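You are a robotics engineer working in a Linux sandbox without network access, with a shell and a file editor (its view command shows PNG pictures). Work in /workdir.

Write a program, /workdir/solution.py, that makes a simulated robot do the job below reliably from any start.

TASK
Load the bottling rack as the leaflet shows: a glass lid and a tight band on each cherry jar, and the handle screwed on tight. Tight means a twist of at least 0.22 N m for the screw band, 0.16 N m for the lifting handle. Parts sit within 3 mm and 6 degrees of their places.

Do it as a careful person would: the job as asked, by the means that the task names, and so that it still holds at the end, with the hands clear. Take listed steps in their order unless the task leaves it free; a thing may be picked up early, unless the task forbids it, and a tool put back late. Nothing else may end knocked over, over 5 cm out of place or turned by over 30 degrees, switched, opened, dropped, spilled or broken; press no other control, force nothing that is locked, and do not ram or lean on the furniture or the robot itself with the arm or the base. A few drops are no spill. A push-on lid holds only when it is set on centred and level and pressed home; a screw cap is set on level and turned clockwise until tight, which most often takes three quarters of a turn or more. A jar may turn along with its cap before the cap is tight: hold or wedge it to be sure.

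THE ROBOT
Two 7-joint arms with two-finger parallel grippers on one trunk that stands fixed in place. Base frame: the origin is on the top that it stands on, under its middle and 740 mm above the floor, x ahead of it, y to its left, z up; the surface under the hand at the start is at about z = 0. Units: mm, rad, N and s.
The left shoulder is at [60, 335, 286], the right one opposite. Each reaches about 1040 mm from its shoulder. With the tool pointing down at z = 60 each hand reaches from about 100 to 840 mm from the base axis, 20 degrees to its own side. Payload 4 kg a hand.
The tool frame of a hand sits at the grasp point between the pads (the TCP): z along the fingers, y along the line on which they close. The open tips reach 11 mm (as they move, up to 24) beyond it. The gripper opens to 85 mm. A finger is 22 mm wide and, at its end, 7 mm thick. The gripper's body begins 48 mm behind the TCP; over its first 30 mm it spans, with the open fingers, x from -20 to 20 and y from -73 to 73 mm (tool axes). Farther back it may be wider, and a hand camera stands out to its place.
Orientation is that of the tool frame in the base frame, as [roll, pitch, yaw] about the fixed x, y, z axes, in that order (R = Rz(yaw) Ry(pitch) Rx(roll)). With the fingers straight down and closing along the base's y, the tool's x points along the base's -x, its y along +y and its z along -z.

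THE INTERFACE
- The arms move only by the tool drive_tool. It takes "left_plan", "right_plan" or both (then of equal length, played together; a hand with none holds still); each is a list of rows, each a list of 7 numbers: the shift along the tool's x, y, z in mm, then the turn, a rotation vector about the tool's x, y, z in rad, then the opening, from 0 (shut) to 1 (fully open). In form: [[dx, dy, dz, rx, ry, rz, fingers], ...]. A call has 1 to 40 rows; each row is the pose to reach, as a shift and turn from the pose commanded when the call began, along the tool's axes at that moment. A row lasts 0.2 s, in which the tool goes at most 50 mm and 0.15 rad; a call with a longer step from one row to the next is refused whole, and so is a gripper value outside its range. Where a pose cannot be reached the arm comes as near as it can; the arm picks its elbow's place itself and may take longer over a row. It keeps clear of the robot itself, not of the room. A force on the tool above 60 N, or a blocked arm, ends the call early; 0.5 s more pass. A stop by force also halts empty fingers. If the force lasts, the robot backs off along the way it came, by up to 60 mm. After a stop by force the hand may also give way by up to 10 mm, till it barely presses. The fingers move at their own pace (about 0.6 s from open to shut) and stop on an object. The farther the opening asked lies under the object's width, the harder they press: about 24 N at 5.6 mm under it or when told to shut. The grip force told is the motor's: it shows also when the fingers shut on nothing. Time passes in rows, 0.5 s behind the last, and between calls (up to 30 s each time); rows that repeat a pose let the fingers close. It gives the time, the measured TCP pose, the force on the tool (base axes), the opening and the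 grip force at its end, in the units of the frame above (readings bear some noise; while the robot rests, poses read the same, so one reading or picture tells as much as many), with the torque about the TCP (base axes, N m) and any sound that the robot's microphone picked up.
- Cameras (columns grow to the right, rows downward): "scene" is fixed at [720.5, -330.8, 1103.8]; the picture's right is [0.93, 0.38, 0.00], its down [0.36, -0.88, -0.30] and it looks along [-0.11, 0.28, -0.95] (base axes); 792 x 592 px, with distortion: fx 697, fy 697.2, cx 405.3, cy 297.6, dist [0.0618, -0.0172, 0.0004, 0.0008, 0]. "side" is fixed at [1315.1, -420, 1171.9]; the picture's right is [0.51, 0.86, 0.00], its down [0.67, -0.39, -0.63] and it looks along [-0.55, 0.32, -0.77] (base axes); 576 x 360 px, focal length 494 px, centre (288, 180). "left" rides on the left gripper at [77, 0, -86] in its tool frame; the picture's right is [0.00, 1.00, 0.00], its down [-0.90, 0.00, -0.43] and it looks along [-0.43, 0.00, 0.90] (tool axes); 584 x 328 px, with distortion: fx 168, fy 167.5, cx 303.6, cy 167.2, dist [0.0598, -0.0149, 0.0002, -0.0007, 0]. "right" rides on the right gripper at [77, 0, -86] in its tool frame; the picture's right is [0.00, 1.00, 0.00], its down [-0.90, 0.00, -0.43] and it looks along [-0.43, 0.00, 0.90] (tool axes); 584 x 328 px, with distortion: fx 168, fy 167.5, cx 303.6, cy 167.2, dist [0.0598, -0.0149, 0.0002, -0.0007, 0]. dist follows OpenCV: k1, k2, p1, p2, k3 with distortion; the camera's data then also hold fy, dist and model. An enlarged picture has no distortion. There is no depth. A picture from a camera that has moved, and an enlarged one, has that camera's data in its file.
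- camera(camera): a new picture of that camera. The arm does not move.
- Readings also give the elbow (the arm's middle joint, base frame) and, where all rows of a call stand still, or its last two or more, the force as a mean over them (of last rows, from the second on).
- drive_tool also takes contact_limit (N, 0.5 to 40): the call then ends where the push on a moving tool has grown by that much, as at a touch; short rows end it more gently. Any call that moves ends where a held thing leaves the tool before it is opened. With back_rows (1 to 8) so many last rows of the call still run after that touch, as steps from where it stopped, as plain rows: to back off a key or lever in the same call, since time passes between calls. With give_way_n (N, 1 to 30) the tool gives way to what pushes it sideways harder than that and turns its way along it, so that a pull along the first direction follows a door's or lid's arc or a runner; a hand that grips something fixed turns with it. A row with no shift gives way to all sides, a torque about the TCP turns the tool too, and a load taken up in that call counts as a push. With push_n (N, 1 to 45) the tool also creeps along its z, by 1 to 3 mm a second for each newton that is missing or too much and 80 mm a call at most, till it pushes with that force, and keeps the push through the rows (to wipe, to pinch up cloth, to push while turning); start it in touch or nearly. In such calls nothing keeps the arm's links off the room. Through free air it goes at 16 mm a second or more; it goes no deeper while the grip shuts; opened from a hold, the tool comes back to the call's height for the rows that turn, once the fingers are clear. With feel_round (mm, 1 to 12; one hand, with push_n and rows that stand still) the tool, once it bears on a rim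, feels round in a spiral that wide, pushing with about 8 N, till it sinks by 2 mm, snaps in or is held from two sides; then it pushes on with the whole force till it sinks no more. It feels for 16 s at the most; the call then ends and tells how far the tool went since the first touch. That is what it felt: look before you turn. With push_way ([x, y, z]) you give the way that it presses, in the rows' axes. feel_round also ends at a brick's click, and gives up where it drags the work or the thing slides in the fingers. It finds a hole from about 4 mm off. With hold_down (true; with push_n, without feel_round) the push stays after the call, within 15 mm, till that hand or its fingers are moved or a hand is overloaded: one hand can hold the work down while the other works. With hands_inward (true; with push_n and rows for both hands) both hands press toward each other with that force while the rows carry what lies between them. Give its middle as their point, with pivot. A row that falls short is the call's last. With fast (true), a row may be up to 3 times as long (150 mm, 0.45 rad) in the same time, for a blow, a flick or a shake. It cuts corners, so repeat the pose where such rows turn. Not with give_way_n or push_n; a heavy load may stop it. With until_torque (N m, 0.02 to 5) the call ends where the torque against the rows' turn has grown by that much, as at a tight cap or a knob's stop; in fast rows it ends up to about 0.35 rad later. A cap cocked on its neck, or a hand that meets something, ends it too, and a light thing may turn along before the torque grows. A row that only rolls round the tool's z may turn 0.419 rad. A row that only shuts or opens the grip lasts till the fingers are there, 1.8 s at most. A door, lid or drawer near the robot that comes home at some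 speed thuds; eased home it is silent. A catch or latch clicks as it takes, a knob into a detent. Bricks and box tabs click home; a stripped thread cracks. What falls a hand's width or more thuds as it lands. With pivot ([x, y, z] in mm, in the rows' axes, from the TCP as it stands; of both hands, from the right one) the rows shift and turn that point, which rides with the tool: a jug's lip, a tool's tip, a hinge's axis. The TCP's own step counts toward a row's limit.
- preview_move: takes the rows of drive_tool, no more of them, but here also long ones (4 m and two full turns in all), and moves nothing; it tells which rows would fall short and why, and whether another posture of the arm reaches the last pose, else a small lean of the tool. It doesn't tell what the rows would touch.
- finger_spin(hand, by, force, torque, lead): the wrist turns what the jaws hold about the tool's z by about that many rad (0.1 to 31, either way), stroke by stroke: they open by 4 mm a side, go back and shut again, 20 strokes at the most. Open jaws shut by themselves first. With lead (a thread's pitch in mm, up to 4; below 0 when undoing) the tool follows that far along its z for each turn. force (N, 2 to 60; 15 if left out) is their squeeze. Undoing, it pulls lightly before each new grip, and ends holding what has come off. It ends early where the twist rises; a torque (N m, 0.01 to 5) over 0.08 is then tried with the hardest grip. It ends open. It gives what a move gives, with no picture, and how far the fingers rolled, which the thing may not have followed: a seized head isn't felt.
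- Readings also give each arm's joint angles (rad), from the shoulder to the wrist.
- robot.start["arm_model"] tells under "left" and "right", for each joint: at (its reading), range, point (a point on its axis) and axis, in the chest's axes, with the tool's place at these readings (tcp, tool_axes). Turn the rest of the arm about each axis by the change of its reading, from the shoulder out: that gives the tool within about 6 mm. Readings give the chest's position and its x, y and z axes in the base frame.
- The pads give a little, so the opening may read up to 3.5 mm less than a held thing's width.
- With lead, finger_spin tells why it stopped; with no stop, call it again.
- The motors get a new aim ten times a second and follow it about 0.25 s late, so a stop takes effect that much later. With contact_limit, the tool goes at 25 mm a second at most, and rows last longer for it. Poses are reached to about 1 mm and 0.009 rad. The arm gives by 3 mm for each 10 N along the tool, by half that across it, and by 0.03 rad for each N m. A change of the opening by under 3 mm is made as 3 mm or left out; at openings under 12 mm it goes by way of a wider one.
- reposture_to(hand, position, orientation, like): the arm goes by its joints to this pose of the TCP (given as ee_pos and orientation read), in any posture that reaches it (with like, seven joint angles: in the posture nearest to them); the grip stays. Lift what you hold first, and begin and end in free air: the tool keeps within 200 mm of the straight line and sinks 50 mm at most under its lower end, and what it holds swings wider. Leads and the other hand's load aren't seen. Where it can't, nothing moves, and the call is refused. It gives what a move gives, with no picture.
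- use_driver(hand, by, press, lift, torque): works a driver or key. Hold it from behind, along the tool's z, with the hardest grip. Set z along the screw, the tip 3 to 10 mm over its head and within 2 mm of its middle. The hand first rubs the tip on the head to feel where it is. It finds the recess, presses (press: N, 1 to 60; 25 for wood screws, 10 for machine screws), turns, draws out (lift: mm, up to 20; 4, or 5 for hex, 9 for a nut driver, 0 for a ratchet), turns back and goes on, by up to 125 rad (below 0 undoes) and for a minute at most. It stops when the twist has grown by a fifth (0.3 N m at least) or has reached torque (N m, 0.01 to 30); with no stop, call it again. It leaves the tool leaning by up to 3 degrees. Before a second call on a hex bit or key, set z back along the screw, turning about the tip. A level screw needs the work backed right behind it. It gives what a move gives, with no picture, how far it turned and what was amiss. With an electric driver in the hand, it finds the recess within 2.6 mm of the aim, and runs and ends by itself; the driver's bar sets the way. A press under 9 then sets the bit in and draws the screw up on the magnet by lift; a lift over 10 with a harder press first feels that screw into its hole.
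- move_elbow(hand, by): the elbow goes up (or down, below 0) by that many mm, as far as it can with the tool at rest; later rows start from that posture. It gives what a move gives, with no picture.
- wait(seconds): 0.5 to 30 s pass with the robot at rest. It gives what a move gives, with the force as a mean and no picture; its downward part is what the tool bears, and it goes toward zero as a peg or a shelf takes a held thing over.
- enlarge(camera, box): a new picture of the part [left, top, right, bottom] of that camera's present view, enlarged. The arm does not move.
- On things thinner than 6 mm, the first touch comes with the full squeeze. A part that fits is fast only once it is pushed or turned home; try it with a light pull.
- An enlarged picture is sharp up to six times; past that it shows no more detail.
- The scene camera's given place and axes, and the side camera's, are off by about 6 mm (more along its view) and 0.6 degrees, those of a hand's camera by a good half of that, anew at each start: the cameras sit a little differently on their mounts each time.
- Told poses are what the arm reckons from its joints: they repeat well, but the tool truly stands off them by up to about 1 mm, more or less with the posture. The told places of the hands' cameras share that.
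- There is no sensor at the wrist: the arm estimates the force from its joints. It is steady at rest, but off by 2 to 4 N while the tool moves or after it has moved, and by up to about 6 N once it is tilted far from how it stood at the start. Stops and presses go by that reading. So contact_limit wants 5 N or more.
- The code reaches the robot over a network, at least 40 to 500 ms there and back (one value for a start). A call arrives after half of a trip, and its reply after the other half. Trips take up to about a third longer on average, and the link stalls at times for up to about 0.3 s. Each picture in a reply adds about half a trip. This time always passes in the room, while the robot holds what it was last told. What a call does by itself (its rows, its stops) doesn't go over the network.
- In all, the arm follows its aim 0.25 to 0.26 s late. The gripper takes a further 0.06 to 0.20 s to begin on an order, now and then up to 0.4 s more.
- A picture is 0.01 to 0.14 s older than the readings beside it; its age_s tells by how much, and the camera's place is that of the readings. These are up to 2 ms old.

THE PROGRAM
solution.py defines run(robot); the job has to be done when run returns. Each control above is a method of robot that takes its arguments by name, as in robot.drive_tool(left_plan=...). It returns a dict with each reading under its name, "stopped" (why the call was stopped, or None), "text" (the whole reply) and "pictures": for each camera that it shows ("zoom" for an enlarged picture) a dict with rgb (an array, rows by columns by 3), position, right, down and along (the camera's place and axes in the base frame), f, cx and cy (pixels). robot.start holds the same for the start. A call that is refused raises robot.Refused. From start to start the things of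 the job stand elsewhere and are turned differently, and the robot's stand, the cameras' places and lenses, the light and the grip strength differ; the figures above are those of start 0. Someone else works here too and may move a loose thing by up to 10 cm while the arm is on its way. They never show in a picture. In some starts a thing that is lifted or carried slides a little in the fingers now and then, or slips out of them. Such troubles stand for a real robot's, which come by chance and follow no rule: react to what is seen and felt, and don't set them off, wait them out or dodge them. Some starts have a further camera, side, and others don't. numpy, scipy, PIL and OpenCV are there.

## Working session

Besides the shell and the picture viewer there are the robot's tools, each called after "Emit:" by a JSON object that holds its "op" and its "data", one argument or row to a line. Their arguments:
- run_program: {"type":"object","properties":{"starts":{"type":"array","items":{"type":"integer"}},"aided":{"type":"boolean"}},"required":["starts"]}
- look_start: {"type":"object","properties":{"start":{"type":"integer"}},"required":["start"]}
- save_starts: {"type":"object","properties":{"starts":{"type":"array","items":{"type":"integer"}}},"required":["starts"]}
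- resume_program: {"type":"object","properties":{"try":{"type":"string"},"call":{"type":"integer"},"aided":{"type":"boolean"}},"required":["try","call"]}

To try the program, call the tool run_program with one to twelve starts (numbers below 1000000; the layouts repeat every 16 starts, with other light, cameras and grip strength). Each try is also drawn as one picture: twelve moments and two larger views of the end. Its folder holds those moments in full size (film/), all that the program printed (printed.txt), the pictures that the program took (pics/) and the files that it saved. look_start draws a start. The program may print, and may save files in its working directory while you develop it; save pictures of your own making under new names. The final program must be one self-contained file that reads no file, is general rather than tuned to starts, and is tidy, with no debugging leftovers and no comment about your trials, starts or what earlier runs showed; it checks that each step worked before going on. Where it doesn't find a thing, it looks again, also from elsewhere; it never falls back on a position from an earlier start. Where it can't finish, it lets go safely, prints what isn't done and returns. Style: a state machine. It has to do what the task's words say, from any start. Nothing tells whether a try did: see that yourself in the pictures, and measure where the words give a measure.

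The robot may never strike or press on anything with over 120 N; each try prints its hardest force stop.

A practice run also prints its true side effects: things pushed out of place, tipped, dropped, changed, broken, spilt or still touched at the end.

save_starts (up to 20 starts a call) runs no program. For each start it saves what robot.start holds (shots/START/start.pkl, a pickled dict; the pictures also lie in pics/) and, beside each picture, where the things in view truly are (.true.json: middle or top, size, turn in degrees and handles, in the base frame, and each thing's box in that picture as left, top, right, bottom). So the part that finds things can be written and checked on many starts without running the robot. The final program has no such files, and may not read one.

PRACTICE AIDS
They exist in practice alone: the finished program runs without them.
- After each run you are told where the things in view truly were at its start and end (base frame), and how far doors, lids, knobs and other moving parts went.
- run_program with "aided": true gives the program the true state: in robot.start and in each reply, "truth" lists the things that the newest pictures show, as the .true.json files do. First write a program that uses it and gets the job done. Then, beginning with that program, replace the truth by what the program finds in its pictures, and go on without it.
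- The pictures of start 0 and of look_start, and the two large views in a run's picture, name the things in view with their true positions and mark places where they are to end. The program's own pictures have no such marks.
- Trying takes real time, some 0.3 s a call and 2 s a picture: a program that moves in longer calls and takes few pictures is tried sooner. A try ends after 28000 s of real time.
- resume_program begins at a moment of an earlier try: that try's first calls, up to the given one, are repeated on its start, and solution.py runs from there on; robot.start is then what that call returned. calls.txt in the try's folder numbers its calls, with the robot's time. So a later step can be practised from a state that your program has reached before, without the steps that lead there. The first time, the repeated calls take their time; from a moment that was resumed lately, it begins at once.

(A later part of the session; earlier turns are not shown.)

```bash
cd /workdir; cat src/b_vision.py
```

```text
# ------------------------------------------------------------------------------- pictures
#
# Pixels are complex numbers, column + i row. An edge in a picture is a complex number too,
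# whose angle is twice the edge's direction and whose size is its strength.

WORKSPACE = np.array([(-150, -750), (1250, 750)])


def sampled(image, pixels):
    if np.iscomplexobj(image):
        pairs = image.view(np.float32).reshape(*image.shape, 2)
        return sampled(pairs, pixels).view(np.complex64)[..., 0]
    places = np.ascontiguousarray(np.atleast_2d(pixels), np.complex64)
    return cv2.remap(image, places.view(np.float32).reshape(*places.shape, 2), None,
                     cv2.INTER_LINEAR, borderMode=cv2.BORDER_CONSTANT)


def blurred(image, sigma):
    if np.iscomplexobj(image):
        return blurred(image.real, sigma) + 1j * blurred(image.imag, sigma)
    return cv2.GaussianBlur(image, (0, 0), sigma)


def edge_field(rgb):
    """The edges of a picture; 1 is about the weakest that stands out from the grain."""
    tone = np.log(blurred(rgb, 0.9) + 25)
    doubled = ((cv2.Scharr(tone, -1, 0, 1) - 1j * cv2.Scharr(tone, -1, 1, 0)) ** 2).sum(axis=2)
    strength = np.sqrt(np.abs(doubled)) + 1e-6
    grain = np.median(strength[(rgb[..., 0] > 0) | ~rgb.any()])
    return doubled / strength / np.clip(3 * grain, 0.35, 0.9)


def widened(edges, sigma):
    """The edges, thinned to lines of like strength and then spread over some pixels."""
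    strength = np.abs(edges)
    rows, columns = np.indices(strength.shape, np.float32)
    here, across = columns + 1j * rows, 1j * np.sqrt(edges / (strength + 1e-6))
    crest = strength >= np.maximum(sampled(strength, here + across),
                                   sampled(strength, here - across))
    lines = edges * crest * strength / (1 + strength ** 2)
    return (blurred(lines, sigma) * sigma * TAU ** 0.5).astype(np.complex64)


def planes(points, margin=0.0):
    """The convex solid of the points, as the planes that bound it."""
    return np.unique(ConvexHull(points).equations.round(4), axis=0) - (0, 0, 0, margin)


def hidden(points, eye, solids):
    """Which points have one of the solids between them and the eye."""
    covered = np.zeros(len(points), bool)
    for solid in solids:
        far, near = points @ solid[:, :3].T + solid[:, 3], solid[:, :3] @ eye + solid[:, 3]
        share = far / np.where(far == near, 1e-9, far - near)
        enter = np.where(far > 0, np.where(near >= 0, 2, share), 0).max(axis=1)
        covered |= enter < np.where((near > 0) & (far <= 0), share, 1).min(axis=1)
    return covered


@dataclass(eq=False)
class Mount:
    """A camera's pose on what carries it."""
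    pose: np.ndarray = field(default_factory=shift)


@dataclass(eq=False)
class Picture:
    """A picture without distortion; screens are the solids that may block its view."""
    rgb: np.ndarray
    carrier: np.ndarray
    mount: Mount
    focal: float
    centre: complex
    screens: list = field(default_factory=list)
    spreads: dict = field(default_factory=dict, init=False)

    @classmethod
    def of(cls, data, carrier, mount, screens):
        return cls(data["rgb"].astype(np.float32) + 1, carrier, mount, data["f"],
                   complex(data["cx"] - 0.5, data["cy"] - 0.5), screens)

    @classmethod
    def levelled(cls, tiles, cell):
        """Tiles from one place as a picture that looks straight down, at cell mm to the pixel.

        What no tile shows is black."""
        eye, (near, right), (far, left) = tiles[0].eye, *WORKSPACE
        size = int((far - near) / cell), int((left - right) / cell)
        whole = cls(np.zeros((*size[::-1], 3), np.float32), shift(*eye) @ FLIP, Mount(),
                    eye[2] / cell, complex(eye[0] - near, left - eye[1]) / cell, tiles[0].screens)
        total = np.zeros(size[::-1], np.float32)
        for tile in tiles:
            warp = whole.projection @ inv(tile.projection)
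            inward = cv2.distanceTransform(tile.filled.astype(np.uint8), cv2.DIST_L1, 3)
            weight = cv2.warpPerspective(np.minimum(inward, 60) * tile.focal ** 3, warp, size)
            whole.rgb += cv2.warpPerspective(tile.rgb, warp, size) * weight[..., None]
            total += weight
        whole.rgb /= np.maximum(total, 1)[..., None]
        return whole

    @property
    def pose(self):
        return self.carrier @ self.mount.pose

    @property
    def eye(self):
        return self.pose[:3, 3]

    @property
    def projection(self):
        """The matrix that takes directions to pixels."""
        return np.array([[self.focal, 0, self.centre.real], [0, self.focal, self.centre.imag],
                         [0, 0, 1]]) @ self.pose[:3, :3].T

    @cached_property
    def filled(self):
        """1 where the picture has content, away from its borders."""
        return cv2.erode((self.rgb[..., 0] > 0).astype(np.float32), np.ones((9, 9)), borderValue=0)

    @cached_property
    def edges(self):
        return edge_field(self.rgb) * self.filled

    def spread(self, sigma):
        sigma = 1.4 ** max(round(np.log(sigma) / np.log(1.4)), 0)
        if sigma not in self.spreads:
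            self.spreads[sigma] = widened(self.edges, sigma)
        return self.spreads[sigma]

    def scale(self, points):
        """Pixels to the mm at points."""
        return self.focal / np.maximum(carried(inv(self.pose), points)[..., 2], 1)

    def pixels(self, points):
        local = carried(inv(self.pose), points)
        return self.centre + self.focal * (local[..., 0] + 1j * local[..., 1]) / np.maximum(
            local[..., 2], 1)

    def lines(self, ends):
        """The pixels and directions of short lines (n, 2, 3)."""
        a, b = self.pixels(ends).T
        return (a + b) / 2, (b - a) / (np.abs(b - a) + 1e-9)

    def shows(self, points):
        """Which points lie in the picture and behind no screen."""
        inside = sampled(self.filled, self.pixels(points))[0] > 0.5
        return inside & ~hidden(points, self.eye, self.screens)

    def point(self, pixel, height):
        """The point at a height that a pixel shows."""
        ray = np.stack([pixel.real, pixel.imag, np.ones(np.shape(pixel))], -1)
        ray = ray @ inv(self.projection).T
        return self.eye + ray * (height - self.eye[2]) / ray[..., 2:]

    def blanked(self):
        """A levelled picture with black where screens hide the table."""
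        rows, columns = np.indices(self.rgb.shape[:2])[:, 2::4, 2::4]
        points = self.point((columns + 1j * rows).ravel(), BOARD.height)
        clear = ~hidden(points, self.eye, self.screens).reshape(rows.shape)
        clear = cv2.resize(clear.astype(np.float32), self.rgb.shape[1::-1]) > 0.5
        return replace(self, rgb=self.rgb * clear[..., None])

    def reduced(self, factor):
        """The picture with pixels so many times as large."""
        rows, columns = np.array(self.rgb.shape[:2]) // factor
        rgb, filled = (cv2.resize(image[:rows * factor, :columns * factor], (columns, rows),
                                  interpolation=cv2.INTER_AREA) for image in (self.rgb, self.filled))
        return replace(self, rgb=rgb * (filled[..., None] > 0.5), focal=self.focal / factor,
                       centre=(self.centre + 0.5 + 0.5j) / factor - 0.5 - 0.5j)

    def round_about(self, point, radius):
        """The part of the picture round a point."""
        pixel, half = self.pixels(point), radius * self.scale(point)
        rows, columns = self.rgb.shape[:2]
        left = int(np.clip(pixel.real - half, 0, columns - 16))
        top = int(np.clip(pixel.imag - half, 0, rows - 16))
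        part = self.rgb[top:max(int(pixel.imag + half), top + 16),
                        left:max(int(pixel.real + half), left + 16)]
        return replace(self, rgb=part, centre=self.centre - complex(left, top))

    def behind(self, things):
        """The picture with things for further screens."""
        picture = copy(self)
        picture.screens = self.screens + bodies(things)
        return picture

    def nearest_edges(self, pixels, ways, reach):
        """For lines: how far to the side the likeliest edge runs, and how clear that is."""
        offsets = np.arange(-int(2 * reach) - 2, int(2 * reach) + 3)
        cuts = sampled(self.edges, pixels[:, None] + 1j * ways[:, None] * offsets)
        cuts = cuts * np.conj(ways[:, None]) ** 2
        cuts = np.maximum(cuts.real - np.abs(cuts.imag), 0)
        before, middle, after = cuts[:, :-2], cuts[:, 1:-1], cuts[:, 2:]
        crest = (middle > before) & (middle >= after)
        bend = 2 * middle - before - after + 1e-9
        places = offsets[1:-1] + crest * (after - before) / (2 * bend)
        clearness = crest * middle ** 2 / (1 + middle ** 2) * np.exp(-0.5 * (places / reach) ** 2)
        best = np.arange(len(pixels)), clearness.argmax(axis=1)
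        return places[best], clearness[best]


# ------------------------------------------------------------------------------- looks of things
#
# An edge of a thing is a closed row of vertices in its frame; the eye is given in that frame.
# For fitting, edges are cut into lines: an array (n, 2, 3) of the ends of 1 mm dashes.

def dashes(vertices, spacing):
    sides = np.roll(vertices, -1, axis=0) - vertices
    lengths = norm(sides, axis=1) + 1e-9
    run = np.cumsum(lengths)
    count = int(run[-1] / spacing) + 1
    places = (np.arange(count) + 0.5) * run[-1] / count
    k = np.searchsorted(run, places)
    ways = sides[k] / lengths[k, None]
    middles = vertices[k] + ways * (places - run[k] + lengths[k])[:, None]
    return np.stack([middles - ways / 2, middles + ways / 2], axis=1)


def circle(radius, z):
    return ring(radius, z, 60)


def hexagon(flats, z):
    return ring(flats / 3 ** 0.5, z, 6)


def rectangle(half, z, radius=0.01):
    rim = ring(radius, z, 40, TAU / 80)
    return rim + np.sign(rim) * (half[0] - radius, half[1] - radius, 0)


def lathed(*profile):
    """Points on a body of revolution, from pairs of radius and height."""
    return np.concatenate([ring(radius, z, 24) for radius, z in profile])


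def contour(points, eye):
    """The outline of the convex body of the points."""
    rays = points - eye
    axes = np.linalg.svd(rays.mean(axis=0)[None])[2]
    flat = (rays @ axes[1:].T / (rays @ axes[:1].T)).astype(np.float32)
    return points[cv2.convexHull(flat, returnPoints=False)[:, 0]]


def facing(lines, eye, sense=1):
    """The part of an anticlockwise edge whose outer (or inner) wall faces the eye."""
    way, toward = lines[:, 1] - lines[:, 0], eye - lines[:, 0]
    return lines[sense * (toward[:, 0] * way[:, 1] - toward[:, 1] * way[:, 0]) > 0]


CHERRY = lathed(*[(7.3 * np.cos(angle), 7.3 * np.sin(angle)) for angle in np.arange(-1.2, 1.6, 0.3)])
CHERRIES = ring(8.65, 56, 3)
GLASS = np.r_[hexagon(50, 0), hexagon(50, 51.7)]
SYRUP = np.r_[hexagon(44.2, 6.3), hexagon(44.2, 50), hexagon(36.5, 56.7)]
SKIRT = np.r_[circle(25.6, 0), circle(25.6, 21)]
BAR = carried(shift(z=111) @ turn(y=np.pi / 2), lathed(
    (6.5, -34), (8.3, -33.2), (9, -31.5), (9, 31.5), (8.3, 33.2), (6.5, 34)))
STEM = lathed((4, 20), (4, 104))
SOCKET = lathed((8.3, 0), (8.3, 16))
PLATE = rectangle((80, 80), 7, 18.5)
PAGE = np.array([(side * LEAFLET_HALF[0], -LEAFLET_HALF[1], 0) + up * LEAFLET_SLOPE
                 for side, up in ((-1, 0), (1, 0), (1, 1), (-1, 1))])
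STAND = np.r_[PAGE, corners(*np.outer(LEAFLET_HALF, (-1, 1)), (0,))]


@lru_cache(None)
def body(kind):
    """The convex solids of a thing that hide what lies behind them."""
    shapes = {JAR: [GLASS, lathed((21, 50), (21, 72))], LID: [lathed((21, 7), (21, 14))],
              BAND: [SKIRT[::3]], HANDLE: [BAR[::2], STEM[::3], SOCKET[::2]], LEAFLET: [STAND],
              RACK: [np.r_[hexagon(56, 8), hexagon(56, 22)] + (*pocket, 0) for pocket in POCKETS]}
    return [planes(shape, -0.3) for shape in shapes.get(kind, [])]


def bodies(things):
    return [solid @ inv(thing.pose) for thing in things for solid in body(thing.kind)]


def glass_lines(eye, cut):
    return [cut(circle(21.5, 72)), cut(circle(17.5, 71)), facing(cut(circle(21.8, 59.3)), eye),
            facing(cut(hexagon(50, 51.7)), eye), facing(cut(hexagon(44.2, 50)), eye),
            cut(contour(GLASS, eye)), cut(contour(SYRUP, eye))]


def jar_lines(eye, cut):
    return glass_lines(eye, cut) + [cut(contour(CHERRY + centre, eye)) for centre in CHERRIES]


def lid_lines(eye, cut):
    return [cut(circle(21.25, 14)), cut(circle(16.45, 8.3)), cut(circle(21.5, 9.4)),
            facing(cut(circle(21.5, 7.5)), eye)]


def band_lines(eye, cut):
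    near, hole = (21, 16.7) if eye[2] > 0 else (0, 23)
    return [cut(contour(SKIRT, eye)), cut(circle(hole, near)), facing(cut(circle(25.6, near)), eye)]


def handle_lines(eye, cut):
    bar, stem, socket = (cut(contour(points, eye)) for points in (BAR, STEM, SOCKET))
    return [lines[~hidden(lines[:, 0], eye, body(HANDLE))] for lines in (bar, stem, socket)]


def rack_lines(eye, cut):
    walls, hollows = [cut(PLATE), cut(circle(9.5, 11))], []
    for pocket in POCKETS:
        there = eye - (*pocket, 0)
        walls += [facing(cut(hexagon(57.1, z)), there) + (*pocket, 0) for z in (7, 22.6)]
        hollows += [cut(hexagon(54.2, 22.6)) + (*pocket, 0),
                    facing(cut(hexagon(51.6, 7)), there, -1) + (*pocket, 0)]
    walls = np.concatenate(walls)
    return [walls[~hidden(walls[:, 0], eye, body(RACK))], *hollows]


LINES = {JAR: jar_lines, LID: lid_lines, BAND: band_lines, HANDLE: handle_lines, RACK: rack_lines,
         BOARD: lambda eye, cut: [cut(rectangle(BOARD_HALF, BOARD.height))],
         LEAFLET: lambda eye, cut: [cut(PAGE)]}
SPACING = {JAR: 2.4, LID: 1.7, BAND: 1.6, HANDLE: 1.4, RACK: 3.5, BOARD: 8, LEAFLET: 6}


def lines_of(thing, eye, spacing):
    """The lines that an eye sees of a thing and its load, all in the thing's frame.

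    Jars that belong to a load may be turned by a sixth, so their cherries are left out."""
    parts = [Thing(thing.kind, shift()), *(thing.load or ())]
    found = []
    for part in parts:
        drawing = glass_lines if part.kind is JAR and thing.load is not None else LINES[part.kind]
        edges = drawing(carried(inv(part.pose), eye), lambda edge: dashes(edge, spacing))
        lines = carried(part.pose, np.concatenate(edges))
        others = bodies(other for other in parts if other is not part)
        found.append(lines[~hidden(lines[:, 0], eye, others)])
    return np.concatenate(found)


# ------------------------------------------------------------------------------- fitting

def sectors(pixels, count):
    """The indices of the pixels, in so many groups by their bearing from their middle."""
    return np.array_split(np.argsort(np.angle((pixels - pixels.mean()) * np.exp(0.3j))), count)


class Sighting:
    """The lines of a thing that a picture should show, in the thing's frame.

    Lines that lie within the blur (in pixels) of each other share their weight."""

    def __init__(self, picture, thing, blur=1.0, sparse=1.0):
        self.picture, self.thing = picture, thing
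        eye, spacing = carried(inv(thing.pose), picture.eye), SPACING[thing.kind] * sparse
        lines = lines_of(thing, eye, spacing)
        self.lines = lines[picture.shows(carried(thing.pose, lines[:, 0]))]
        pixels, ways = (values.astype(np.complex64) for values in picture.lines(self.ends))
        gaps = (pixels - pixels[:, None]) * np.conj(ways[:, None])
        stride = np.float32(spacing * picture.scale(self.ends[:, :1]))
        overlap = (np.maximum(1 - np.abs(gaps.real) / stride, 0)
                   * np.maximum(1 - np.abs(gaps.imag) / np.float32(3 * blur), 0)
                   * np.maximum((ways ** 2 * np.conj(ways[:, None]) ** 2).real, 0))
        self.weights = sparse / np.maximum(overlap.sum(axis=1), 1)

    @property
    def ends(self):
        return carried(self.thing.pose, self.lines)

    def misfit(self, reach):
        """For each line: how far off its edge runs, how clear that is, and how the offset
        changes with a shift of the line."""
        picture, ends = self.picture, self.ends
        pixels, ways = picture.lines(ends)
        offsets, clearness = picture.nearest_edges(pixels, ways, reach)
        normals, rays = 1j * ways, (pixels - picture.centre) / picture.focal
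        slopes = np.c_[normals.real, normals.imag, -(normals * np.conj(rays)).real]
        return offsets, clearness, slopes @ picture.pose[:3, :3].T * picture.scale(ends[:, :1])

    def evidence(self, clearness):
        """About 1 where a whole thing stands out clearly."""
        return clearness @ self.weights / np.sqrt(200 * max(self.weights.sum(), 60))

    def match(self):
        return self.evidence(self.misfit(1.0)[1]) if len(self.lines) else 0.0

    def closure(self):
        """How clear the lines are on their weaker sides; about 0 for a chance likeness."""
        if len(self.lines) < 24:
            return 0.0
        clearness = self.misfit(1.0)[1]
        sides = sectors(self.picture.lines(self.ends)[0], 8)
        return np.mean(sorted(clearness[side].mean() for side in sides)[:3])


@dataclass
class Freedom:
    """How far a fit may shift and turn a thing or a mount, in a frame that rides with it."""
    target: object
    spread: tuple
    frame: np.ndarray = field(default_factory=shift)


def adjust(sightings, freedoms, reach):
    """Move things and cameras till the things' lines lie on edges within so many pixels."""
    starts = [freedom.target.pose for freedom in freedoms]
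    spread = np.concatenate([freedom.spread for freedom in freedoms])
    moved = np.zeros(len(spread))
    for reach in np.r_[np.geomspace(max(reach, 1.5), 1, 8), 1, 1]:
        matrix, pull = np.eye(len(spread)), -moved
        for sighting in (sighting for sighting in sightings if len(sighting.lines)):
            offsets, clearness, slopes = sighting.misfit(reach)
            points = sighting.ends[:, 0]
            columns = []
            for freedom in freedoms:
                own = freedom.target is sighting.thing
                sign = own - (freedom.target is sighting.picture.mount)
                frame = (sighting.thing if own else sighting.picture).pose @ freedom.frame
                columns += [sign * slopes @ frame[:3, :3],
                            sign * np.cross(points - frame[:3, 3], slopes) @ frame[:3, :3]]
            jacobian = np.hstack(columns) * spread
            weights = 0.5 * sighting.weights * clearness / (reach ** 2 + offsets ** 2)
            matrix = matrix + jacobian.T * weights @ jacobian
            pull = pull + jacobian.T * weights @ offsets
        moved = moved + np.linalg.solve(matrix, pull)
        for freedom, start, move in zip(freedoms, starts, (moved * spread).reshape(-1, 6)):
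            freedom.target.pose = (start @ freedom.frame @ shift(*move[:3]) @ turn(*move[3:])
                                   @ inv(freedom.frame))


def fitted(picture, guess, spread, frame, reach):
    """The match and the pose of a thing, fitted from a guess that is off by up to reach mm."""
    thing = copy(guess)
    for pixels in (reach * picture.scale(thing.pose[:3, 3]), 1.5):
        sighting = Sighting(picture, thing)
        adjust([sighting], [Freedom(thing, spread, frame)], pixels)
    return sighting.match(), thing.pose


def slid_over(picture, guess, shifts, blur):
    """The score and the pose of the shift that lays a thing best on the picture's edges."""
    sigma = max(blur * picture.scale(guess.pose[:3, 3]), 1)
    sighting = Sighting(picture, guess, sigma, sparse=2)
    if len(sighting.lines) < 12:
        return 0.0, guess.pose
    ends = sighting.ends
    edges = sampled(picture.spread(sigma), picture.pixels(ends.mean(axis=1) + shifts[:, None]))
    scores = sighting.evidence((edges * np.conj(picture.lines(ends)[1]) ** 2).real)
    return scores.max(), shift(*shifts[scores.argmax()]) @ guess.pose


def peaks(scores, count, distance):
    """The rows and columns of the highest peaks that lie a distance apart."""
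    tops = (scores > 0) & (scores == cv2.dilate(scores, np.ones((2 * distance + 1,) * 2)))
    return sorted(map(tuple, np.argwhere(tops)), key=lambda top: -scores[top])[:count]


def correlation(edges, offsets, ways):
    """For each pixel: how well the edges agree with lines at offsets from it."""
    half = int(np.abs(offsets).max()) + 1
    kernel, cells = np.zeros((2 * half + 1,) * 2, np.complex64), np.rint(offsets) + half * (1 + 1j)
    np.add.at(kernel, (cells.imag.astype(int), cells.real.astype(int)), ways ** 2 / len(ways))
    return sum(cv2.filter2D(part(edges), -1, part(kernel), borderType=cv2.BORDER_CONSTANT)
               for part in (np.real, np.imag))


def likenesses(picture, kind, poses, count, sides=1):
    """Poses where a levelled picture looks most like a thing does from straight above.

    The thing's lines count in so many groups, which should all agree with the picture."""
    edges, maps = picture.spread(1.4), []
    eye = UP * (picture.eye[2] - BOARD.height)
    for pose in poses:
        lines = carried(pose, lines_of(Thing(kind, pose), carried(inv(pose), eye), 1.5))
        pixels, ways = picture.lines(lines + picture.eye - eye)
        maps.append(sum(
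            np.sqrt(np.maximum(correlation(edges, pixels[side] - picture.centre, ways[side]), 0))
            for side in sectors(pixels, sides)))
    height, best = BOARD.height + lines[..., 2].mean(), np.argmax(maps, axis=0)
    return [shift(*picture.point(complex(*top[::-1]), height)[:2]) @ poses[best[top]]
            for top in peaks(np.max(maps, axis=0), count, 6)]


def greyness(rgb):
    """A picture that is bright on the board and dark on the table, the mat and the floor."""
    ratio = rgb[..., 2] / (rgb[..., 1] + 1)
    return np.dstack([255 * np.minimum(ratio, 1) ** 2] * 3)


def redness(rgb):
    """About 1 on cherries and their syrup, 0 on wood, brass and tiles."""
    red, green, blue = np.moveaxis(rgb, -1, 0)
    return np.clip(((red - 2 * green + blue) / (red + 20) - 0.3) / 0.2, 0, 1)


def print_density(rgb):
    """About 1 where dark print stands on pale paper."""
    paper = cv2.morphologyEx(blurred(rgb, 0.7), cv2.MORPH_CLOSE, np.ones((13, 13)))
    pale = np.clip((paper.min(axis=2) / (paper.max(axis=2) + 1) - 0.62) / 0.15, 0, 1)
    ink = (rgb.sum(axis=2) < 0.7 * paper.sum(axis=2)) & (rgb[..., 0] > 0)
    return pale * np.minimum(blurred(ink * pale, 9) / 0.08, 1)
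```

```bash
cd /workdir; cat src/b_find.py src/b_eyes.py
```

```text
# ------------------------------------------------------------------------------- finding things

PROPPED = {JAR: (0.17, 0.35), LID: (0.2, 0.4, 0.6), BAND: (0.2, 0.4), RACK: (0.07,)}
FALLEN = {JAR: (1.25, np.pi / 2), LID: (np.pi,), BAND: (np.pi / 2, np.pi), HANDLE: (np.pi / 2,)}
LEVEL = (6, 6, 0.01, 0.0001, 0.0001, 0.2)   # the freedom of a thing that lies flat
LOOSE = (4, 4, 0.5, 0.1, 0.1, 0.2)          # and of one that may lean
SURE = {JAR: 0.6, LID: 0.35, BAND: 0.9, HANDLE: 0.62, RACK: 1.0, BOARD: 0.5, LEAFLET: 0.45}


def middle(kind, pose):
    return carried(pose, (0, 0, kind.height / 2))


def extent(thing):
    """The radius of the view that a thing needs."""
    return max(thing.kind.radius, thing.kind.height / 2) + (75 if thing.load else 25)


def level_frame(kind, pose):
    """Level axes through a thing's middle, in its own frame."""
    return inv(pose) @ shift(*middle(kind, pose))


def lies_square(pose):
    return abs(wrapped(tilt(pose), np.pi / 2)) < 0.01


def grid(reach, step):
    """Level shifts within a square."""
    row = step * np.arange(-(reach // step), reach // step + 1)
    return corners(row, row, (0,))


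@lru_cache(None)
def underside(kind):
    """Points on which a thing may rest."""
    return {JAR: np.r_[GLASS, hexagon(25, 0), ring(21.5, 72)], HANDLE: np.r_[BAR, SOCKET],
            LID: lathed((8, 0), (16.5, 0), (21.5, 6), (21.5, 14)), BAND: SKIRT,
            RACK: corners((-70, 70), (-70, 70), (0,))}[kind]


@lru_cache(None)
def stances(kind, fallen=False):
    """The poses in which a thing may lie on level ground, with its middle over the origin."""
    if fallen:
        poses = [turn(z=way) @ turn(x=angle) @ turn(z=roll) for angle in FALLEN.get(kind, ())
                 for way in np.arange(0, TAU * np.sin(angle).round() + 0.01, 0.27)
                 for roll in ((0, TAU / 6) if kind is JAR else (0,))]
    else:
        rolls = {JAR: np.arange(-4, 4) * TAU / 24, HANDLE: np.arange(-9, 9) * TAU / 36,
                 RACK: np.arange(-4, 5) * 0.06}.get(kind, (0,))
        leans = [np.zeros(3)] + [way for angle in PROPPED.get(kind, ())
                                 for way in ring(angle, 0, max(int(30 * angle) + 1, 6))]
        poses = [turn(*way) @ turn(z=roll) for way in leans for roll in rolls]
    return [shift(*-middle(kind, pose)[:2], -carried(pose, underside(kind))[:, 2].min()) @ pose
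            for pose in poses]


def best_of(findings, count=None):
    """The best of pairs of a score and a pose, or a list of so many best ones."""
    ranked = sorted(findings, key=lambda finding: -finding[0])
    return ranked[:count] if count else ranked[0] if ranked else (0.0, None)


def find_leaflet(picture):
    """The leaflet is the largest patch of print in a levelled picture."""
    front, guesses = np.cross(PAGE[1] - PAGE[0], LEAFLET_SLOPE), []
    for row, column in peaks(blurred(print_density(picture.rgb), 40), 1, 10):
        spot = picture.point(complex(column, row), LEAFLET.height / 2)
        for angle in np.arange(0, TAU, 0.06):
            pose = shift(*spot[:2]) @ turn(z=angle) @ shift(y=-PAGE[:, 1].mean())
            if (carried(inv(pose), picture.eye) - PAGE[0]) @ front > 0:
                guesses.append(slid_over(picture, Thing(LEAFLET, pose), grid(120, 6), 6))
    return best_of([fitted(picture, Thing(LEAFLET, pose), LEVEL, shift(), 12)
                    for _, pose in best_of(guesses, 6)])


def find_board(picture):
    """The board is less yellow than what lies round it in a levelled picture."""
    grey = replace(picture, rgb=greyness(picture.rgb))
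    small, findings = grey.reduced(2), []
    for pose in likenesses(small, BOARD, [turn(z=a) for a in np.arange(0, np.pi, 0.03)], 20):
        lines = carried(pose, dashes(rectangle(BOARD_HALF, BOARD.height), 8))
        across = 10 * np.cross(lines[:, 1] - lines[:, 0], UP)
        inner, outer = lines[:, 0] - across, lines[:, 0] + across
        shown = small.shows(inner) & small.shows(outer)
        inner, outer = (sampled(small.rgb, small.pixels(side))[0, :, 0] for side in (inner, outer))
        steps = np.clip((inner / (outer + 1) - 1) / 0.17, 0, 1)
        findings.append((steps @ shown / np.sqrt(len(lines) * max(shown.sum(), 1)), pose))
    return best_of([(score, fitted(grey, Thing(BOARD, pose), LEVEL, shift(), 8)[1])
                    for score, pose in best_of(findings, 1)])


def find_in_hand(picture, kind, tool, hold):
    """The match and pose of a held thing, which may have slid or swung between the pads."""
    pads, expected = tool @ shift(z=finger_reach(kind.width) - 8), tool @ inv(hold)
    grip = carried(inv(expected), pads[:3, 3])

    def discounted(score, pose):
        slide = carried(pose, grip) - pads[:3, 3]
        unlikely = (0.03 * norm(slide[:2]) + 0.01 * abs(slide[2]) + 0.03 * max(slide[2], 0)
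                    + 0.7 * tilt(inv(expected) @ pose))
        return score / (1 + unlikely), pose

    creeps = corners(np.arange(-3, 3.1, 0.6), (0,), (0,)) @ tool[:3, :3].T
    creeps = (creeps - np.outer(np.arange(-1.5, 14, 0.75), UP)[:, None]).reshape(-1, 3)
    slides = corners(np.arange(-9, 9.1, 0.9), (0,), np.arange(-3, 13, 1.2)) @ tool[:3, :3].T
    guesses = []
    for roll in (0, TAU / 6) if kind is JAR else (0,):
        thing = Thing(kind, expected @ turn(z=roll))
        guesses += [slid_over(picture, thing, part, 0.4) for part in np.array_split(creeps, 4)]
        guesses += [slid_over(picture, Thing(kind, pads @ turn(y=swing) @ inv(pads) @ thing.pose),
                              slides, 0.5) for swing in np.arange(-0.45, 0.46, 0.03)]
    spread = (0.7, 0.3, 0.5, 0.03 if kind is HANDLE else 0.005, 0.015, 0.01)
    return best_of([discounted(*fitted(picture, Thing(kind, pose), spread, inv(pose) @ pads, 0.6))
                    for _, pose in best_of([discounted(*guess) for guess in guesses], 6)])


class Finder:
    """Finds things that rest on the table or the board."""

    def __init__(self, world):
        self.world = world

    def doubt(self, kind, pose):
        """How much speaks against a thing resting in a pose: it sinks in, floats or would tip."""
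        world, points = self.world, carried(pose, underside(kind))
        if kind is not RACK and world.rack and world.inside_rack(points).max() > 0:
            return 0.05
        sunk = (world.ground(points, -4) - points[:, 2]).max()
        afloat = (points[:, 2] - world.ground(points, 4)).min()
        doubt = 0.02 * np.clip(max(sunk, afloat) - 1.5, 0, 10)
        if lies_square(pose):
            return doubt
        straddles = world.ground(points, 4).max() > world.ground(points, -4).min()
        return doubt + (0.03 if straddles else 0.2)

    def levels(self, point, reach, square):
        """The heights of the ground on which a thing near a point may rest."""
        inside = self.world.inside_board(point)
        if not square:
            return [0.0] if inside < 45 else [BOARD.height]
        return [0.0] * int(inside < reach - 8) + [BOARD.height] * int(inside > -reach - 8)

    def near(self, picture, guess, reach, fallen=False):
        """The score and pose of the likeliest thing of a guess's kind within reach of it."""
        kind, point = guess.kind, middle(guess.kind, guess.pose)
        picture = picture.round_about(point, extent(guess) + reach)
        at_edge = abs(self.world.inside_board(point)) < kind.radius + reach + 10
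        pixel, shifts, lying, propped = picture.pixels(point), grid(reach, 2.0), [], []
        for stance in stances(kind, fallen):
            square = lies_square(stance)
            for level in self.levels(point, reach, square) if square or fallen or at_edge else ():
                spot = picture.point(pixel, level + middle(kind, stance)[2])
                pose = upright((*spot[:2], level), heading(guess.pose)) @ stance
                score, pose = slid_over(picture, replace(guess, pose=pose), shifts, 1.2)
                (lying if square else propped).append((score - self.doubt(kind, pose) / 2, pose))
        findings = [fitted(picture, replace(guess, pose=pose), spread, level_frame(kind, pose), 2)
                    for guesses, spread in ((best_of(lying, 3), LEVEL), (best_of(lying, 1), LOOSE),
                                            (best_of(propped, 5), LOOSE))
                    for _, pose in guesses]
        match, pose = best_of([(match - self.doubt(kind, pose), pose) for match, pose in findings])
        return match + Sighting(picture, replace(guess, pose=pose)).closure(), pose

    def rack(self, picture):
        """The score and pose of the rack in a levelled picture; it keeps its front."""
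        known, findings = self.world.rack, []
        turns = [turn(z=angle) for angle in np.arange(0, np.pi, 0.12)]
        guesses = [shift(z=BOARD.height) @ pose @ turn(z=quarter) for quarter in (0, np.pi / 2)
                   for pose in likenesses(picture.reduced(6).blanked(), RACK, turns, 2)]
        for pose in guesses + ([known.pose] if known else []):
            if known and np.cos(heading(pose) - heading(known.pose)) < 0:
                pose = pose @ turn(z=np.pi)
            findings.append(self.near(picture, Thing(RACK, pose, self.world.load()), 12))
        return best_of(findings)

    def seated(self, picture, kind, place):
        """The score and pose of a part that may sit at a place of the rack."""
        world = self.world
        home = Thing(kind, world.seat(place, kind.home))
        picture = picture.round_about(middle(kind, home.pose), extent(home)).behind(
            thing for thing in world.fitted() if apart(thing.pose, home.pose) > 1)
        rolls = {JAR: (0, TAU / 6), HANDLE: np.arange(-9, 9) * TAU / 36}.get(kind, (0,))
        _, pose = best_of([slid_over(picture, Thing(kind, home.pose @ turn(z=roll)), grid(3, 1), 0.8)
                           for roll in rolls])
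        match, pose = fitted(picture, Thing(kind, pose), (2, 2, 1, 0.02, 0.02, 0.05), shift(), 1.5)
        return match + Sighting(picture, Thing(kind, pose)).closure(), pose

    def stack(self, picture, place):
        """What a picture shows at a place of the rack; in doubt, what is believed to be there."""
        world, believed = self.world, self.world.stacks[place]
        mouth = carried(world.seat(place, LID.home + 6), np.r_[ring(5, 0), ring(11, 0)])
        if picture.shows(mouth).mean() < 0.8:
            return believed

        def present(kind):
            score = self.seated(picture, kind, place)[0]
            return score > SURE[kind] + (-0.1 if kind in believed else 0.2)

        if place == STUD:
            return [HANDLE] if present(HANDLE) else []
        if present(BAND):
            return [JAR, LID, BAND]
        inside = carried(world.seat(place, JAR.home + 60), np.r_[ring(3, 0), ring(7, 0)])
        if redness(sampled(picture.rgb, picture.pixels(inside))).mean() > 0.3:
            return [JAR]
        return [JAR, LID] if present(LID) else []

    def guesses(self, picture, kind):
        """Poses in a reduced levelled picture that are worth a closer look for a kind of part."""
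        if kind is JAR:
            tops = peaks(blurred(redness(picture.rgb), 7) - 0.1, 8, 10)
            poses = [shift(*picture.point(complex(column, row), 50)[:2]) for row, column in tops]
        elif kind is HANDLE:
            poses = likenesses(picture, kind, stances(kind), 40, sides=6)
        else:
            poses = likenesses(picture, kind, [shift()], 16, sides=6)
        return [Thing(kind, shift(z=BOARD.height) @ pose) for pose in poses
                if self.world.inside_board(pose[:3, 3]) > -300
                and self.world.inside_rack(pose[:3, 3]) < -5]

    def add_parts(self, picture):
        """Add the parts that a levelled picture shows to the loose things, as far as they lack."""
        world, small = self.world, picture.reduced(3)
        for kind in (JAR, BAND, LID, HANDLE):
            if not world.missing(kind):
                continue
            view = picture.behind(world.fitted() + world.loose)
            guesses = self.guesses(replace(small, screens=view.screens).blanked(), kind)
            for score, pose in best_of([self.near(view, guess, 10) for guess in guesses], 40):
                if score > SURE[kind] and world.missing(kind) and all(
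                        norm(middle(kind, pose) - middle(other.kind, other.pose)) > 25
                        for other in world.loose):
                    world.loose.append(Thing(kind, pose))


# ------------------------------------------------------------------------------- cameras

def told_pose(data):
    axes = np.column_stack([data[axis] for axis in ("right", "down", "along")])
    return shift(*data["position"]) @ turn(*rotation_vector(axes))


class Camera:
    """The scene camera, or the one that rides on an arm."""

    def __init__(self, link, arms, arm=None):
        self.link, self.arms, self.arm = link, arms, arm
        self.name = arm.side if arm else "scene"
        self.lens = link.robot.start["pictures"][self.name]
        self.size = np.array(self.lens["rgb"].shape[1::-1])
        self.mount = Mount(inv(self.carrier) @ told_pose(self.lens))
        self.calibrated = False

    @property
    def carrier(self):
        return self.arm.pose if self.arm else shift()

    def screens(self):
        """The parts of the robot that may be in the way."""
        solids = [solid for arm in self.arms if arm is not self.arm for solid in arm.solids()]
        solids.append(np.r_[ring(50, 0, 8), ring(50, 330, 8)])
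        if self.arm:
            boxes = hand_boxes(self.arm.width)[:6]
            solids += [carried(self.arm.pose, corners(*box)) for box in boxes]
        return [planes(solid, 1.0) for solid in solids]

    def enlarged(self, centre, share):
        """A picture of a share of the view round a pixel."""
        half = self.size * np.clip(share, 1 / 6, 1) / 2
        centre = np.clip(centre, half, self.size - half)
        box = np.rint(np.r_[centre - half, centre + half]).astype(int).tolist()
        data = self.link.call("enlarge", camera=self.name, box=box)["pictures"]["zoom"]
        return Picture.of(data, self.carrier, self.mount, self.screens())

    def close_up(self, point, radius):
        """A picture of what lies within a radius of a point."""
        local = carried(inv(self.carrier @ self.mount.pose), point)
        ray, lens = local[:2] / max(local[2], 1), self.lens
        bend = np.polyval([*lens.get("dist", (0, 0))[1::-1], 1], min(ray @ ray, 2.5))
        return self.enlarged(lens["f"] * bend * ray + (lens["cx"], lens["cy"]),
                             2 * radius * lens["f"] / max(local[2], 1) / self.size[1])

    def overview(self):
        """A sharp, levelled picture of the whole view."""
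        return Picture.levelled([self.enlarged(self.size * spot, 0.38)
                                 for spot in itertools.product((0, 0.5, 1), repeat=2)], 2 / 3)


class Eyes:
    """Takes pictures and keeps the belief about the world up to date."""

    def __init__(self, link, arms, world):
        self.world, self.finder = world, Finder(world)
        self.scene = Camera(link, arms)
        self.cameras = {arm: Camera(link, arms, arm) for arm in arms}
        self.overview = None
        self.rack_seen = False

    @property
    def sees_all(self):
        world = self.world
        return self.rack_seen and world.leaflet and not any(map(world.missing, PARTS))

    def survey(self):
        """Forget the loose things and find them anew with the scene camera."""
        self.overview = self.scene.overview()
        self.world.loose, self.rack_seen = [], False
        self.read(self.overview)

    def search(self, arm):
        """Look for what is lacking with a hand's camera."""
        self.read(self.cameras[arm].overview())

    def read(self, picture):
        """Find in a levelled picture whatever is not known yet."""
        world, finder = self.world, self.finder

        def sure(kind, score, pose):
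            return Thing(kind, pose) if score > SURE[kind] else None

        if not world.leaflet:
            world.leaflet = sure(LEAFLET, *find_leaflet(picture.reduced(3).blanked()))
        picture = picture.behind([world.leaflet] if world.leaflet else [])
        if not world.board:
            world.board = sure(BOARD, *find_board(picture.reduced(3).blanked()))
        if world.board and not self.rack_seen:
            rack = sure(RACK, *finder.rack(picture))
            if rack:
                world.rack, self.rack_seen = rack, True
                for place in range(len(PLACES)):
                    world.stacks[place] = finder.stack(picture, place)
        if self.rack_seen:
            finder.add_parts(picture)

    def view(self, arm, point, radius, without=None):
        """A close-up with the things round about for screens, but for one."""
        things = [thing for thing in self.world.things() if thing is not without]
        return self.cameras[arm].close_up(point, radius).behind(
            thing for thing in things if apart(thing.pose, shift(*point)) < thing.kind.radius + 150)

    def calibrate(self, arm, views):
        """Fit the hand's camera and the rack to pictures from several views of the rack."""
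        world, camera = self.world, self.cameras[arm]
        pictures = [camera.close_up(middle(RACK, world.rack.pose), 120).behind(world.loose)
                    for _ in views]
        if len(pictures) < 2:
            raise Setback(f"the {arm.side} arm gets no good views of the rack")
        rack, mount = Thing(RACK, world.rack.pose, world.load()), camera.mount.pose
        rack.pose = self.finder.near(pictures[len(pictures) // 2], rack, 22)[1]
        leaning = not world.is_flat(rack.pose)
        for reach in (12, 3, 2):
            rack.pose = world.settled(rack.pose, leaning)
            sightings = [Sighting(picture, rack) for picture in pictures]
            adjust(sightings, [
                Freedom(camera.mount, (4, 4, 5, 0.005, 0.005, 0.0004), inv(mount) @ shift(*mount[:3, 3])),
                Freedom(rack, (10, 10, 0.01, 0.05, 0.05, 0.1) if leaning else LEVEL)], reach)
        if min(sighting.match() for sighting in sightings) < 0.7:
            camera.mount.pose = mount
            raise Setback(f"the {arm.side} hand's camera doesn't find the rack")
        camera.calibrated = True
        if not self.scene.calibrated:
            self.align_scene(rack)
        world.rack.pose = rack.pose

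    def align_scene(self, rack):
        """Correct the scene camera by where the rack truly is, and read its overview again."""
        world, picture = self.world, self.overview
        told, offset = picture.pose, shift(*(rack.pose - world.rack.pose)[:2, 3])
        picture.mount.pose = inv(picture.carrier) @ offset @ told
        world.board.pose = offset @ world.board.pose
        small = picture.behind(world.things()).reduced(2)
        for reach in (8, 2):
            adjust([Sighting(picture.behind(world.loose), rack),
                    Sighting(replace(small, rgb=greyness(small.rgb)), world.board)],
                   [Freedom(picture.mount, (3, 3, 10, 0.003, 0.003, 0.007)),
                    Freedom(world.board, LEVEL)], reach)
        self.scene.mount.pose = picture.pose @ inv(told) @ self.scene.mount.pose
        self.scene.calibrated = True
        for thing in world.loose + [world.leaflet] * bool(world.leaflet):
            thing.pose = offset @ thing.pose
            score, pose = (0, None) if thing is world.leaflet else self.finder.near(picture, thing, 6)
            if score > SURE[thing.kind]:
                thing.pose = pose

    def look_at(self, arm, thing, reach):
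        """Correct the pose of a thing before the hand; it keeps the side that it turns to it."""
        kind = thing.kind
        picture = self.view(arm, middle(kind, thing.pose), extent(thing) + reach / 2, without=thing)
        score, pose = self.finder.near(picture, thing, reach)
        if score < 0.8 * SURE[kind]:
            raise Setback(f"the {kind.name} is not where it was")
        angle = heading(thing.pose) - heading(pose)
        thing.pose = pose @ turn(z=angle - (0 if kind.round else wrapped(angle, TAU / kind.sides)))

    def look_in_hand(self, arm, kind, hold):
        """The tool's pose in the frame of the thing that it holds."""
        expected = arm.pose @ inv(hold)
        picture = self.cameras[arm].close_up(carried(expected, (0, 0, 0.55 * kind.height)),
                                             extent(Thing(kind, expected)) - 6)
        score, pose = find_in_hand(picture, kind, arm.pose, hold)
        if score < 0.25:
            raise Setback(f"the {kind.name} doesn't sit in the fingers as it should")
        angle = heading(inv(pose) @ expected)
        angle -= 0 if kind.round else wrapped(angle, TAU / kind.sides)
        return inv(pose @ turn(z=angle)) @ arm.pose

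    def look_at_seat(self, arm, held, place):
        """Where the held part is to be set on: in the rack, or on the jar as it stands there."""
        world, kind = self.world, held.kind
        picture = self.cameras[arm].close_up(world.seat(place, 0.7 * kind.seat)[:3, 3], 100)
        picture = picture.behind([held])
        rack = Thing(RACK, world.rack.pose, world.load())
        _, rack.pose = slid_over(picture, rack, grid(9, 1.5), 1.2)
        match, pose = fitted(picture, rack, (3, 3, 0.01, 0.0001, 0.0001, 0.05), shift(), 2)
        if match < 0.55:
            raise Setback("the rack is not where it was")
        world.rack.pose = pose
        if kind not in (LID, BAND):
            return world.seat(place, kind.seat)
        others = [thing for thing in world.fitted() if apart(thing.pose, world.seat(place, 0)) > 1]
        jar = Thing(JAR, world.seat(place, JAR.home), tuple(
            Thing(part, shift(z=part.home - JAR.home)) for part in world.stacks[place][1:]))
        _, pose = fitted(picture.behind(others), jar, (0.5, 0.5, 0.01, 0.0001, 0.0001, 0.02),
                         shift(), 1.5)
        return pose @ shift(z=kind.seat - JAR.home)

    def sits_right(self, arm, place):
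        """Whether the part that was last fitted at a place sits there squarely."""
        kind = self.world.stacks[place][-1]
        home = self.world.seat(place, kind.home)
        picture = self.cameras[arm].close_up(middle(kind, home), 75)
        score, pose = self.finder.seated(picture, kind, place)
        error = inv(home) @ pose
        return score > SURE[kind] + 0.1 and norm(error[:3, 3]) < 3.5 and tilt(error) < 0.1
```

```bash
cd /workdir; cat src/d_plan.py
```

```text
# ------------------------------------------------------------------------------- planning

PLAY = 12           # the fingers open this much wider than a thing
LIFT = 16           # a thing is raised this far before it travels
HOVER = 9           # and stops this far over its seat
FIRST_TURN = 0.9    # takes a screwed part into its thread


@dataclass
class Plan:
    """How one thing is taken and where it is set down."""
    arm: Arm
    thing: Thing
    hold: np.ndarray            # the tool's pose in the thing's frame
    goal: np.ndarray = None     # the thing's pose when it is set down
    place: int = None           # on the rack; None for a free spot
    cost: float = 0.0

    @property
    def kind(self):
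        return self.thing.kind

    @property
    def grasp(self):
        return self.thing.pose @ self.hold

    @property
    def release(self):
        return self.goal @ self.hold

    @property
    def hover(self):
        rise = HOVER if self.place is None else HOVER + self.kind.entry - self.kind.seat
        return self.goal @ shift(z=rise) @ self.hold

    @property
    def load(self):
        """Points on the hand and on the thing that it holds, in the tool frame."""
        return np.r_[hand_cloud(self.kind.width), carried(inv(self.hold), thing_cloud(self.kind))]


def hold_on(kind, angle, pitch=0.0):
    """The tool's pose in a thing's frame, for a heading and a lean about the line of closing."""
    tip = max(kind.tip, 4 + 11 * abs(np.sin(pitch)))
    return (turn(z=angle + (np.pi / 2 if kind is RACK else 0)) @ shift(z=tip) @ turn(y=pitch)
            @ FLIP @ shift(z=-finger_reach(kind.width)))


def drawn_back(tool, kind):
    """The pose behind a grasp from which the hand's camera has the whole thing before it."""
    return tool @ shift(z=-(kind.height - kind.tip + 45))


def headings(kind):
    return np.arange(kind.sides) * TAU / kind.sides


def spread(items, cost, count, alike):
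    """The cheapest items, no two of them alike."""
    chosen = []
    for item in sorted(items, key=cost):
        if len(chosen) < count and not any(alike(item, other) for other in chosen):
            chosen.append(item)
    return chosen


def best_spots(spots):
    return spread(spots, lambda spot: spot[0], 5, lambda a, b: apart(a[1], b[1]) < 40)


class Planner:
    """Chooses the arm, the grasp, the place and the way."""

    def __init__(self, world, arms):
        self.world, self.arms = world, arms

    def terrain(self, without=None):
        return Terrain([thing for thing in self.world.things() if thing is not without])

    def has_the_table(self, arm):
        return all(other.resting for other in self.arms if other is not arm)

    def travel(self, arm, joints, goal, terrain, load=None):
        """The way to a tool pose and the joint angles at its end, or None for both."""
        start = arm.forward(joints)[0]
        roll = arm.roll_between(joints, start, goal)
        if load is None:
            hand = np.r_[hand_cloud(FULL_OPENING), hand_cloud(55), hand_cloud(20)[::3]]
            path = terrain.route(arm, hand, start, goal, roll, gap=25, step=45)
        else:
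            path = terrain.route(arm, load, start, goal, roll, gap=11, step=30)
        joints = arm.follow(joints, path)
        return (None, None) if joints is None else (path, joints)

    def hand_cost(self, arm, tool, kind, terrain):
        """A cost for taking or leaving a thing at a tool pose."""
        back = drawn_back(tool, kind)
        strain = arm.strain(tool, back)
        if strain == np.inf:
            return strain
        between = shift(*(back[:3, 3] - tool[:3, 3]) / 3) @ tool
        cloud = np.r_[hand_cloud(kind.width), hand_cloud(kind.width + PLAY)]
        return strain + terrain.crowding(cloud, (tool, between, back))

    def grasps(self, thing, terrain, pitches):
        """Plans without a goal, one for each way to take the thing."""
        plans = []
        for arm, angle, pitch in itertools.product(self.arms, headings(thing.kind), pitches):
            plan = Plan(arm, thing, hold_on(thing.kind, angle, pitch))
            plan.cost = self.hand_cost(arm, plan.grasp, thing.kind, terrain)
            if plan.cost < np.inf:
                roll = arm.roll_between(arm.joints, arm.pose, plan.grasp)
                wound = abs(roll - arm.roll_sign * arm.joints[6])
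                plan.cost += (3 * abs(pitch) + 1.5 * tilt(plan.grasp @ FLIP) + 0.4 * abs(roll)
                              + max(0, wound - 2) + (1.5 if arm.resting else 0))
                plans.append(plan)
        return spread(plans, lambda plan: plan.cost, 16, lambda a, b: a.arm is b.arm and norm(
            rotation_vector(inv(a.hold) @ b.hold)) < 0.33)

    def with_goal(self, plan, goal, place, terrain):
        """The plan completed by a goal."""
        plan = Plan(plan.arm, plan.thing, plan.hold, goal, place, plan.cost)
        roll = wrapped(heading(plan.release) - heading(plan.grasp))
        tool = plan.release if place is None else plan.hover
        plan.cost += 0.6 * abs(roll) + self.hand_cost(plan.arm, tool, plan.kind, terrain)
        return plan

    def carry(self, plan, joints, terrain):
        """The way from a grasp to the hover over the goal, if the arm can finish from there."""
        arm = plan.arm
        lifted = shift(z=LIFT) @ arm.forward(joints)[0]
        joints = arm.follow(joints, [lifted])
        if joints is None:
            return None
        path, joints = self.travel(arm, joints, plan.hover, terrain, plan.load)
        if path is None:
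            return None
        screwed = plan.kind.pitch and plan.place is not None
        last = plan.release @ turn(z=FIRST_TURN if screwed else 0)
        if arm.follow(joints, [plan.release, last, drawn_back(last, plan.kind)]) is None:
            return None
        return [lifted, *path]

    def first_feasible(self, plans, terrain):
        """The cheapest plan that the arm can carry out from where it is."""
        surroundings = self.terrain()
        arrivals = {}
        for plan in sorted((p for p in plans if p.cost < np.inf), key=lambda p: p.cost)[:120]:
            arm, key = plan.arm, id(plan.hold)
            if key not in arrivals:
                way, joints = self.travel(arm, arm.joints, drawn_back(plan.grasp, plan.kind),
                                          surroundings)
                arrivals[key] = way, arm.follow(joints, [plan.grasp]) if way else None
            way, joints = arrivals[key]
            onward = self.carry(plan, joints, terrain) if joints is not None else None
            if onward and (not self.has_the_table(arm)
                           or arm.can_follow([*way, plan.grasp, *onward, plan.release])):
                return plan
        return None

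    def fitting(self, thing, places):
        """A plan that takes a flat-lying part straight to a place on the rack."""
        if tilt(thing.pose) > FLAT:
            return None
        kind, terrain = thing.kind, self.terrain(without=thing)
        grasps = self.grasps(thing, terrain, [0.0])
        seats = {place: self.world.seat(place, kind.seat) for place in places}
        angles = headings(kind)[::max(1, kind.sides // 8)]
        for place in sorted(places, key=lambda place: -apart(seats[place], thing.pose)):
            plan = self.first_feasible(
                [self.with_goal(grasp, seats[place] @ turn(z=angle), place, terrain)
                 for grasp in grasps for angle in angles], terrain)
            if plan:
                return plan
        return None

    def board_spots(self, border, spacing):
        grid = corners(*(np.arange(border - half, half - border + 1, spacing)
                         for half in BOARD_HALF), (BOARD.height,))
        return [upright(point) for point in carried(self.world.board.pose, grid)]

    def free_spots(self, thing, places):
        """Clear, flat spots on the board from which the part can be taken to the rack."""
        world, kind = self.world, thing.kind
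        others = [other for other in world.things() if other not in (thing, world.board)]
        terrain = Terrain(others)
        seats = [world.seat(place, kind.seat) @ hold_on(kind, 0) for place in places]
        spots = []
        disc = np.concatenate([ring(radius, 5, 24) for radius in (0, 12, 24, kind.radius + 8)])
        for spot in self.board_spots(40, 15):
            tool = spot @ hold_on(kind, 0)
            strain = min(arm.strain(tool, drawn_back(tool, kind)) + min(map(arm.strain, seats))
                         for arm in self.arms)
            cost = terrain.crowding(disc, [spot])
            if cost + strain < np.inf and apart(spot, thing.pose) > 30:
                spots.append((2 * (cost + strain) + apart(spot, thing.pose) / 60
                              + apart(spot, world.rack.pose) / 150, spot))
        return best_spots(spots)

    def rack_spots(self):
        """Clear spots on the board where the rack stands on all its feet."""
        world, rack = self.world, self.world.rack
        terrain = Terrain([thing for thing in world.things() if thing not in (rack, world.board)])
        plate = corners(*[np.linspace(-84, 84, 15)] * 2, (5,))
        spots = []
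        for spot in self.board_spots(88, 10):
            spot = spot @ turn(z=heading(rack.pose))
            cost = terrain.crowding(plate, [spot])
            if cost < np.inf and world.inside_board(carried(spot, RACK_FEET)).min() > 8:
                spots.append((cost + apart(spot, rack.pose) / 30, spot))
        return best_spots(spots)

    def settings(self, grasp, spots, terrain):
        """Plans that set a grasped thing on the spots; a lid or band may drop the last bit."""
        kind, plans = grasp.kind, []
        pitch = -rotation_vector(inv(hold_on(kind, heading(grasp.hold))) @ grasp.hold)[1]
        for (cost, spot), share in itertools.product(spots, (0, 0.5, 1)):
            rest = np.clip(-share * pitch, -0.35, 0.35)
            if share and (abs(pitch) < 0.1 or kind not in (LID, BAND)):
                continue
            for roll in (0,) if kind is RACK else (0, -0.7, 0.7):
                goal = (upright(spot[:3, 3], heading(grasp.thing.pose) + roll)
                        @ turn(z=heading(grasp.hold)) @ turn(y=rest) @ turn(z=-heading(grasp.hold)))
                low = carried(goal, thing_cloud(kind))[:, 2].min()
                plan = self.with_goal(grasp, shift(z=spot[2, 3] - low) @ goal, None, terrain)
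                plan.cost += cost + 4 * abs(rest)
                plans.append(plan)
        return plans

    def staging(self, thing, places):
        """A plan that moves a thing to a spot where it lies flat and in good reach."""
        terrain = self.terrain(without=thing)
        spots = self.rack_spots() if thing.kind is RACK else self.free_spots(thing, places)
        pitches = np.radians([0] if thing.kind is RACK else np.arange(-50, 51, 10))
        return self.first_feasible(
            [plan for grasp in self.grasps(thing, terrain, pitches)
             for plan in self.settings(grasp, spots, terrain)], terrain)
```

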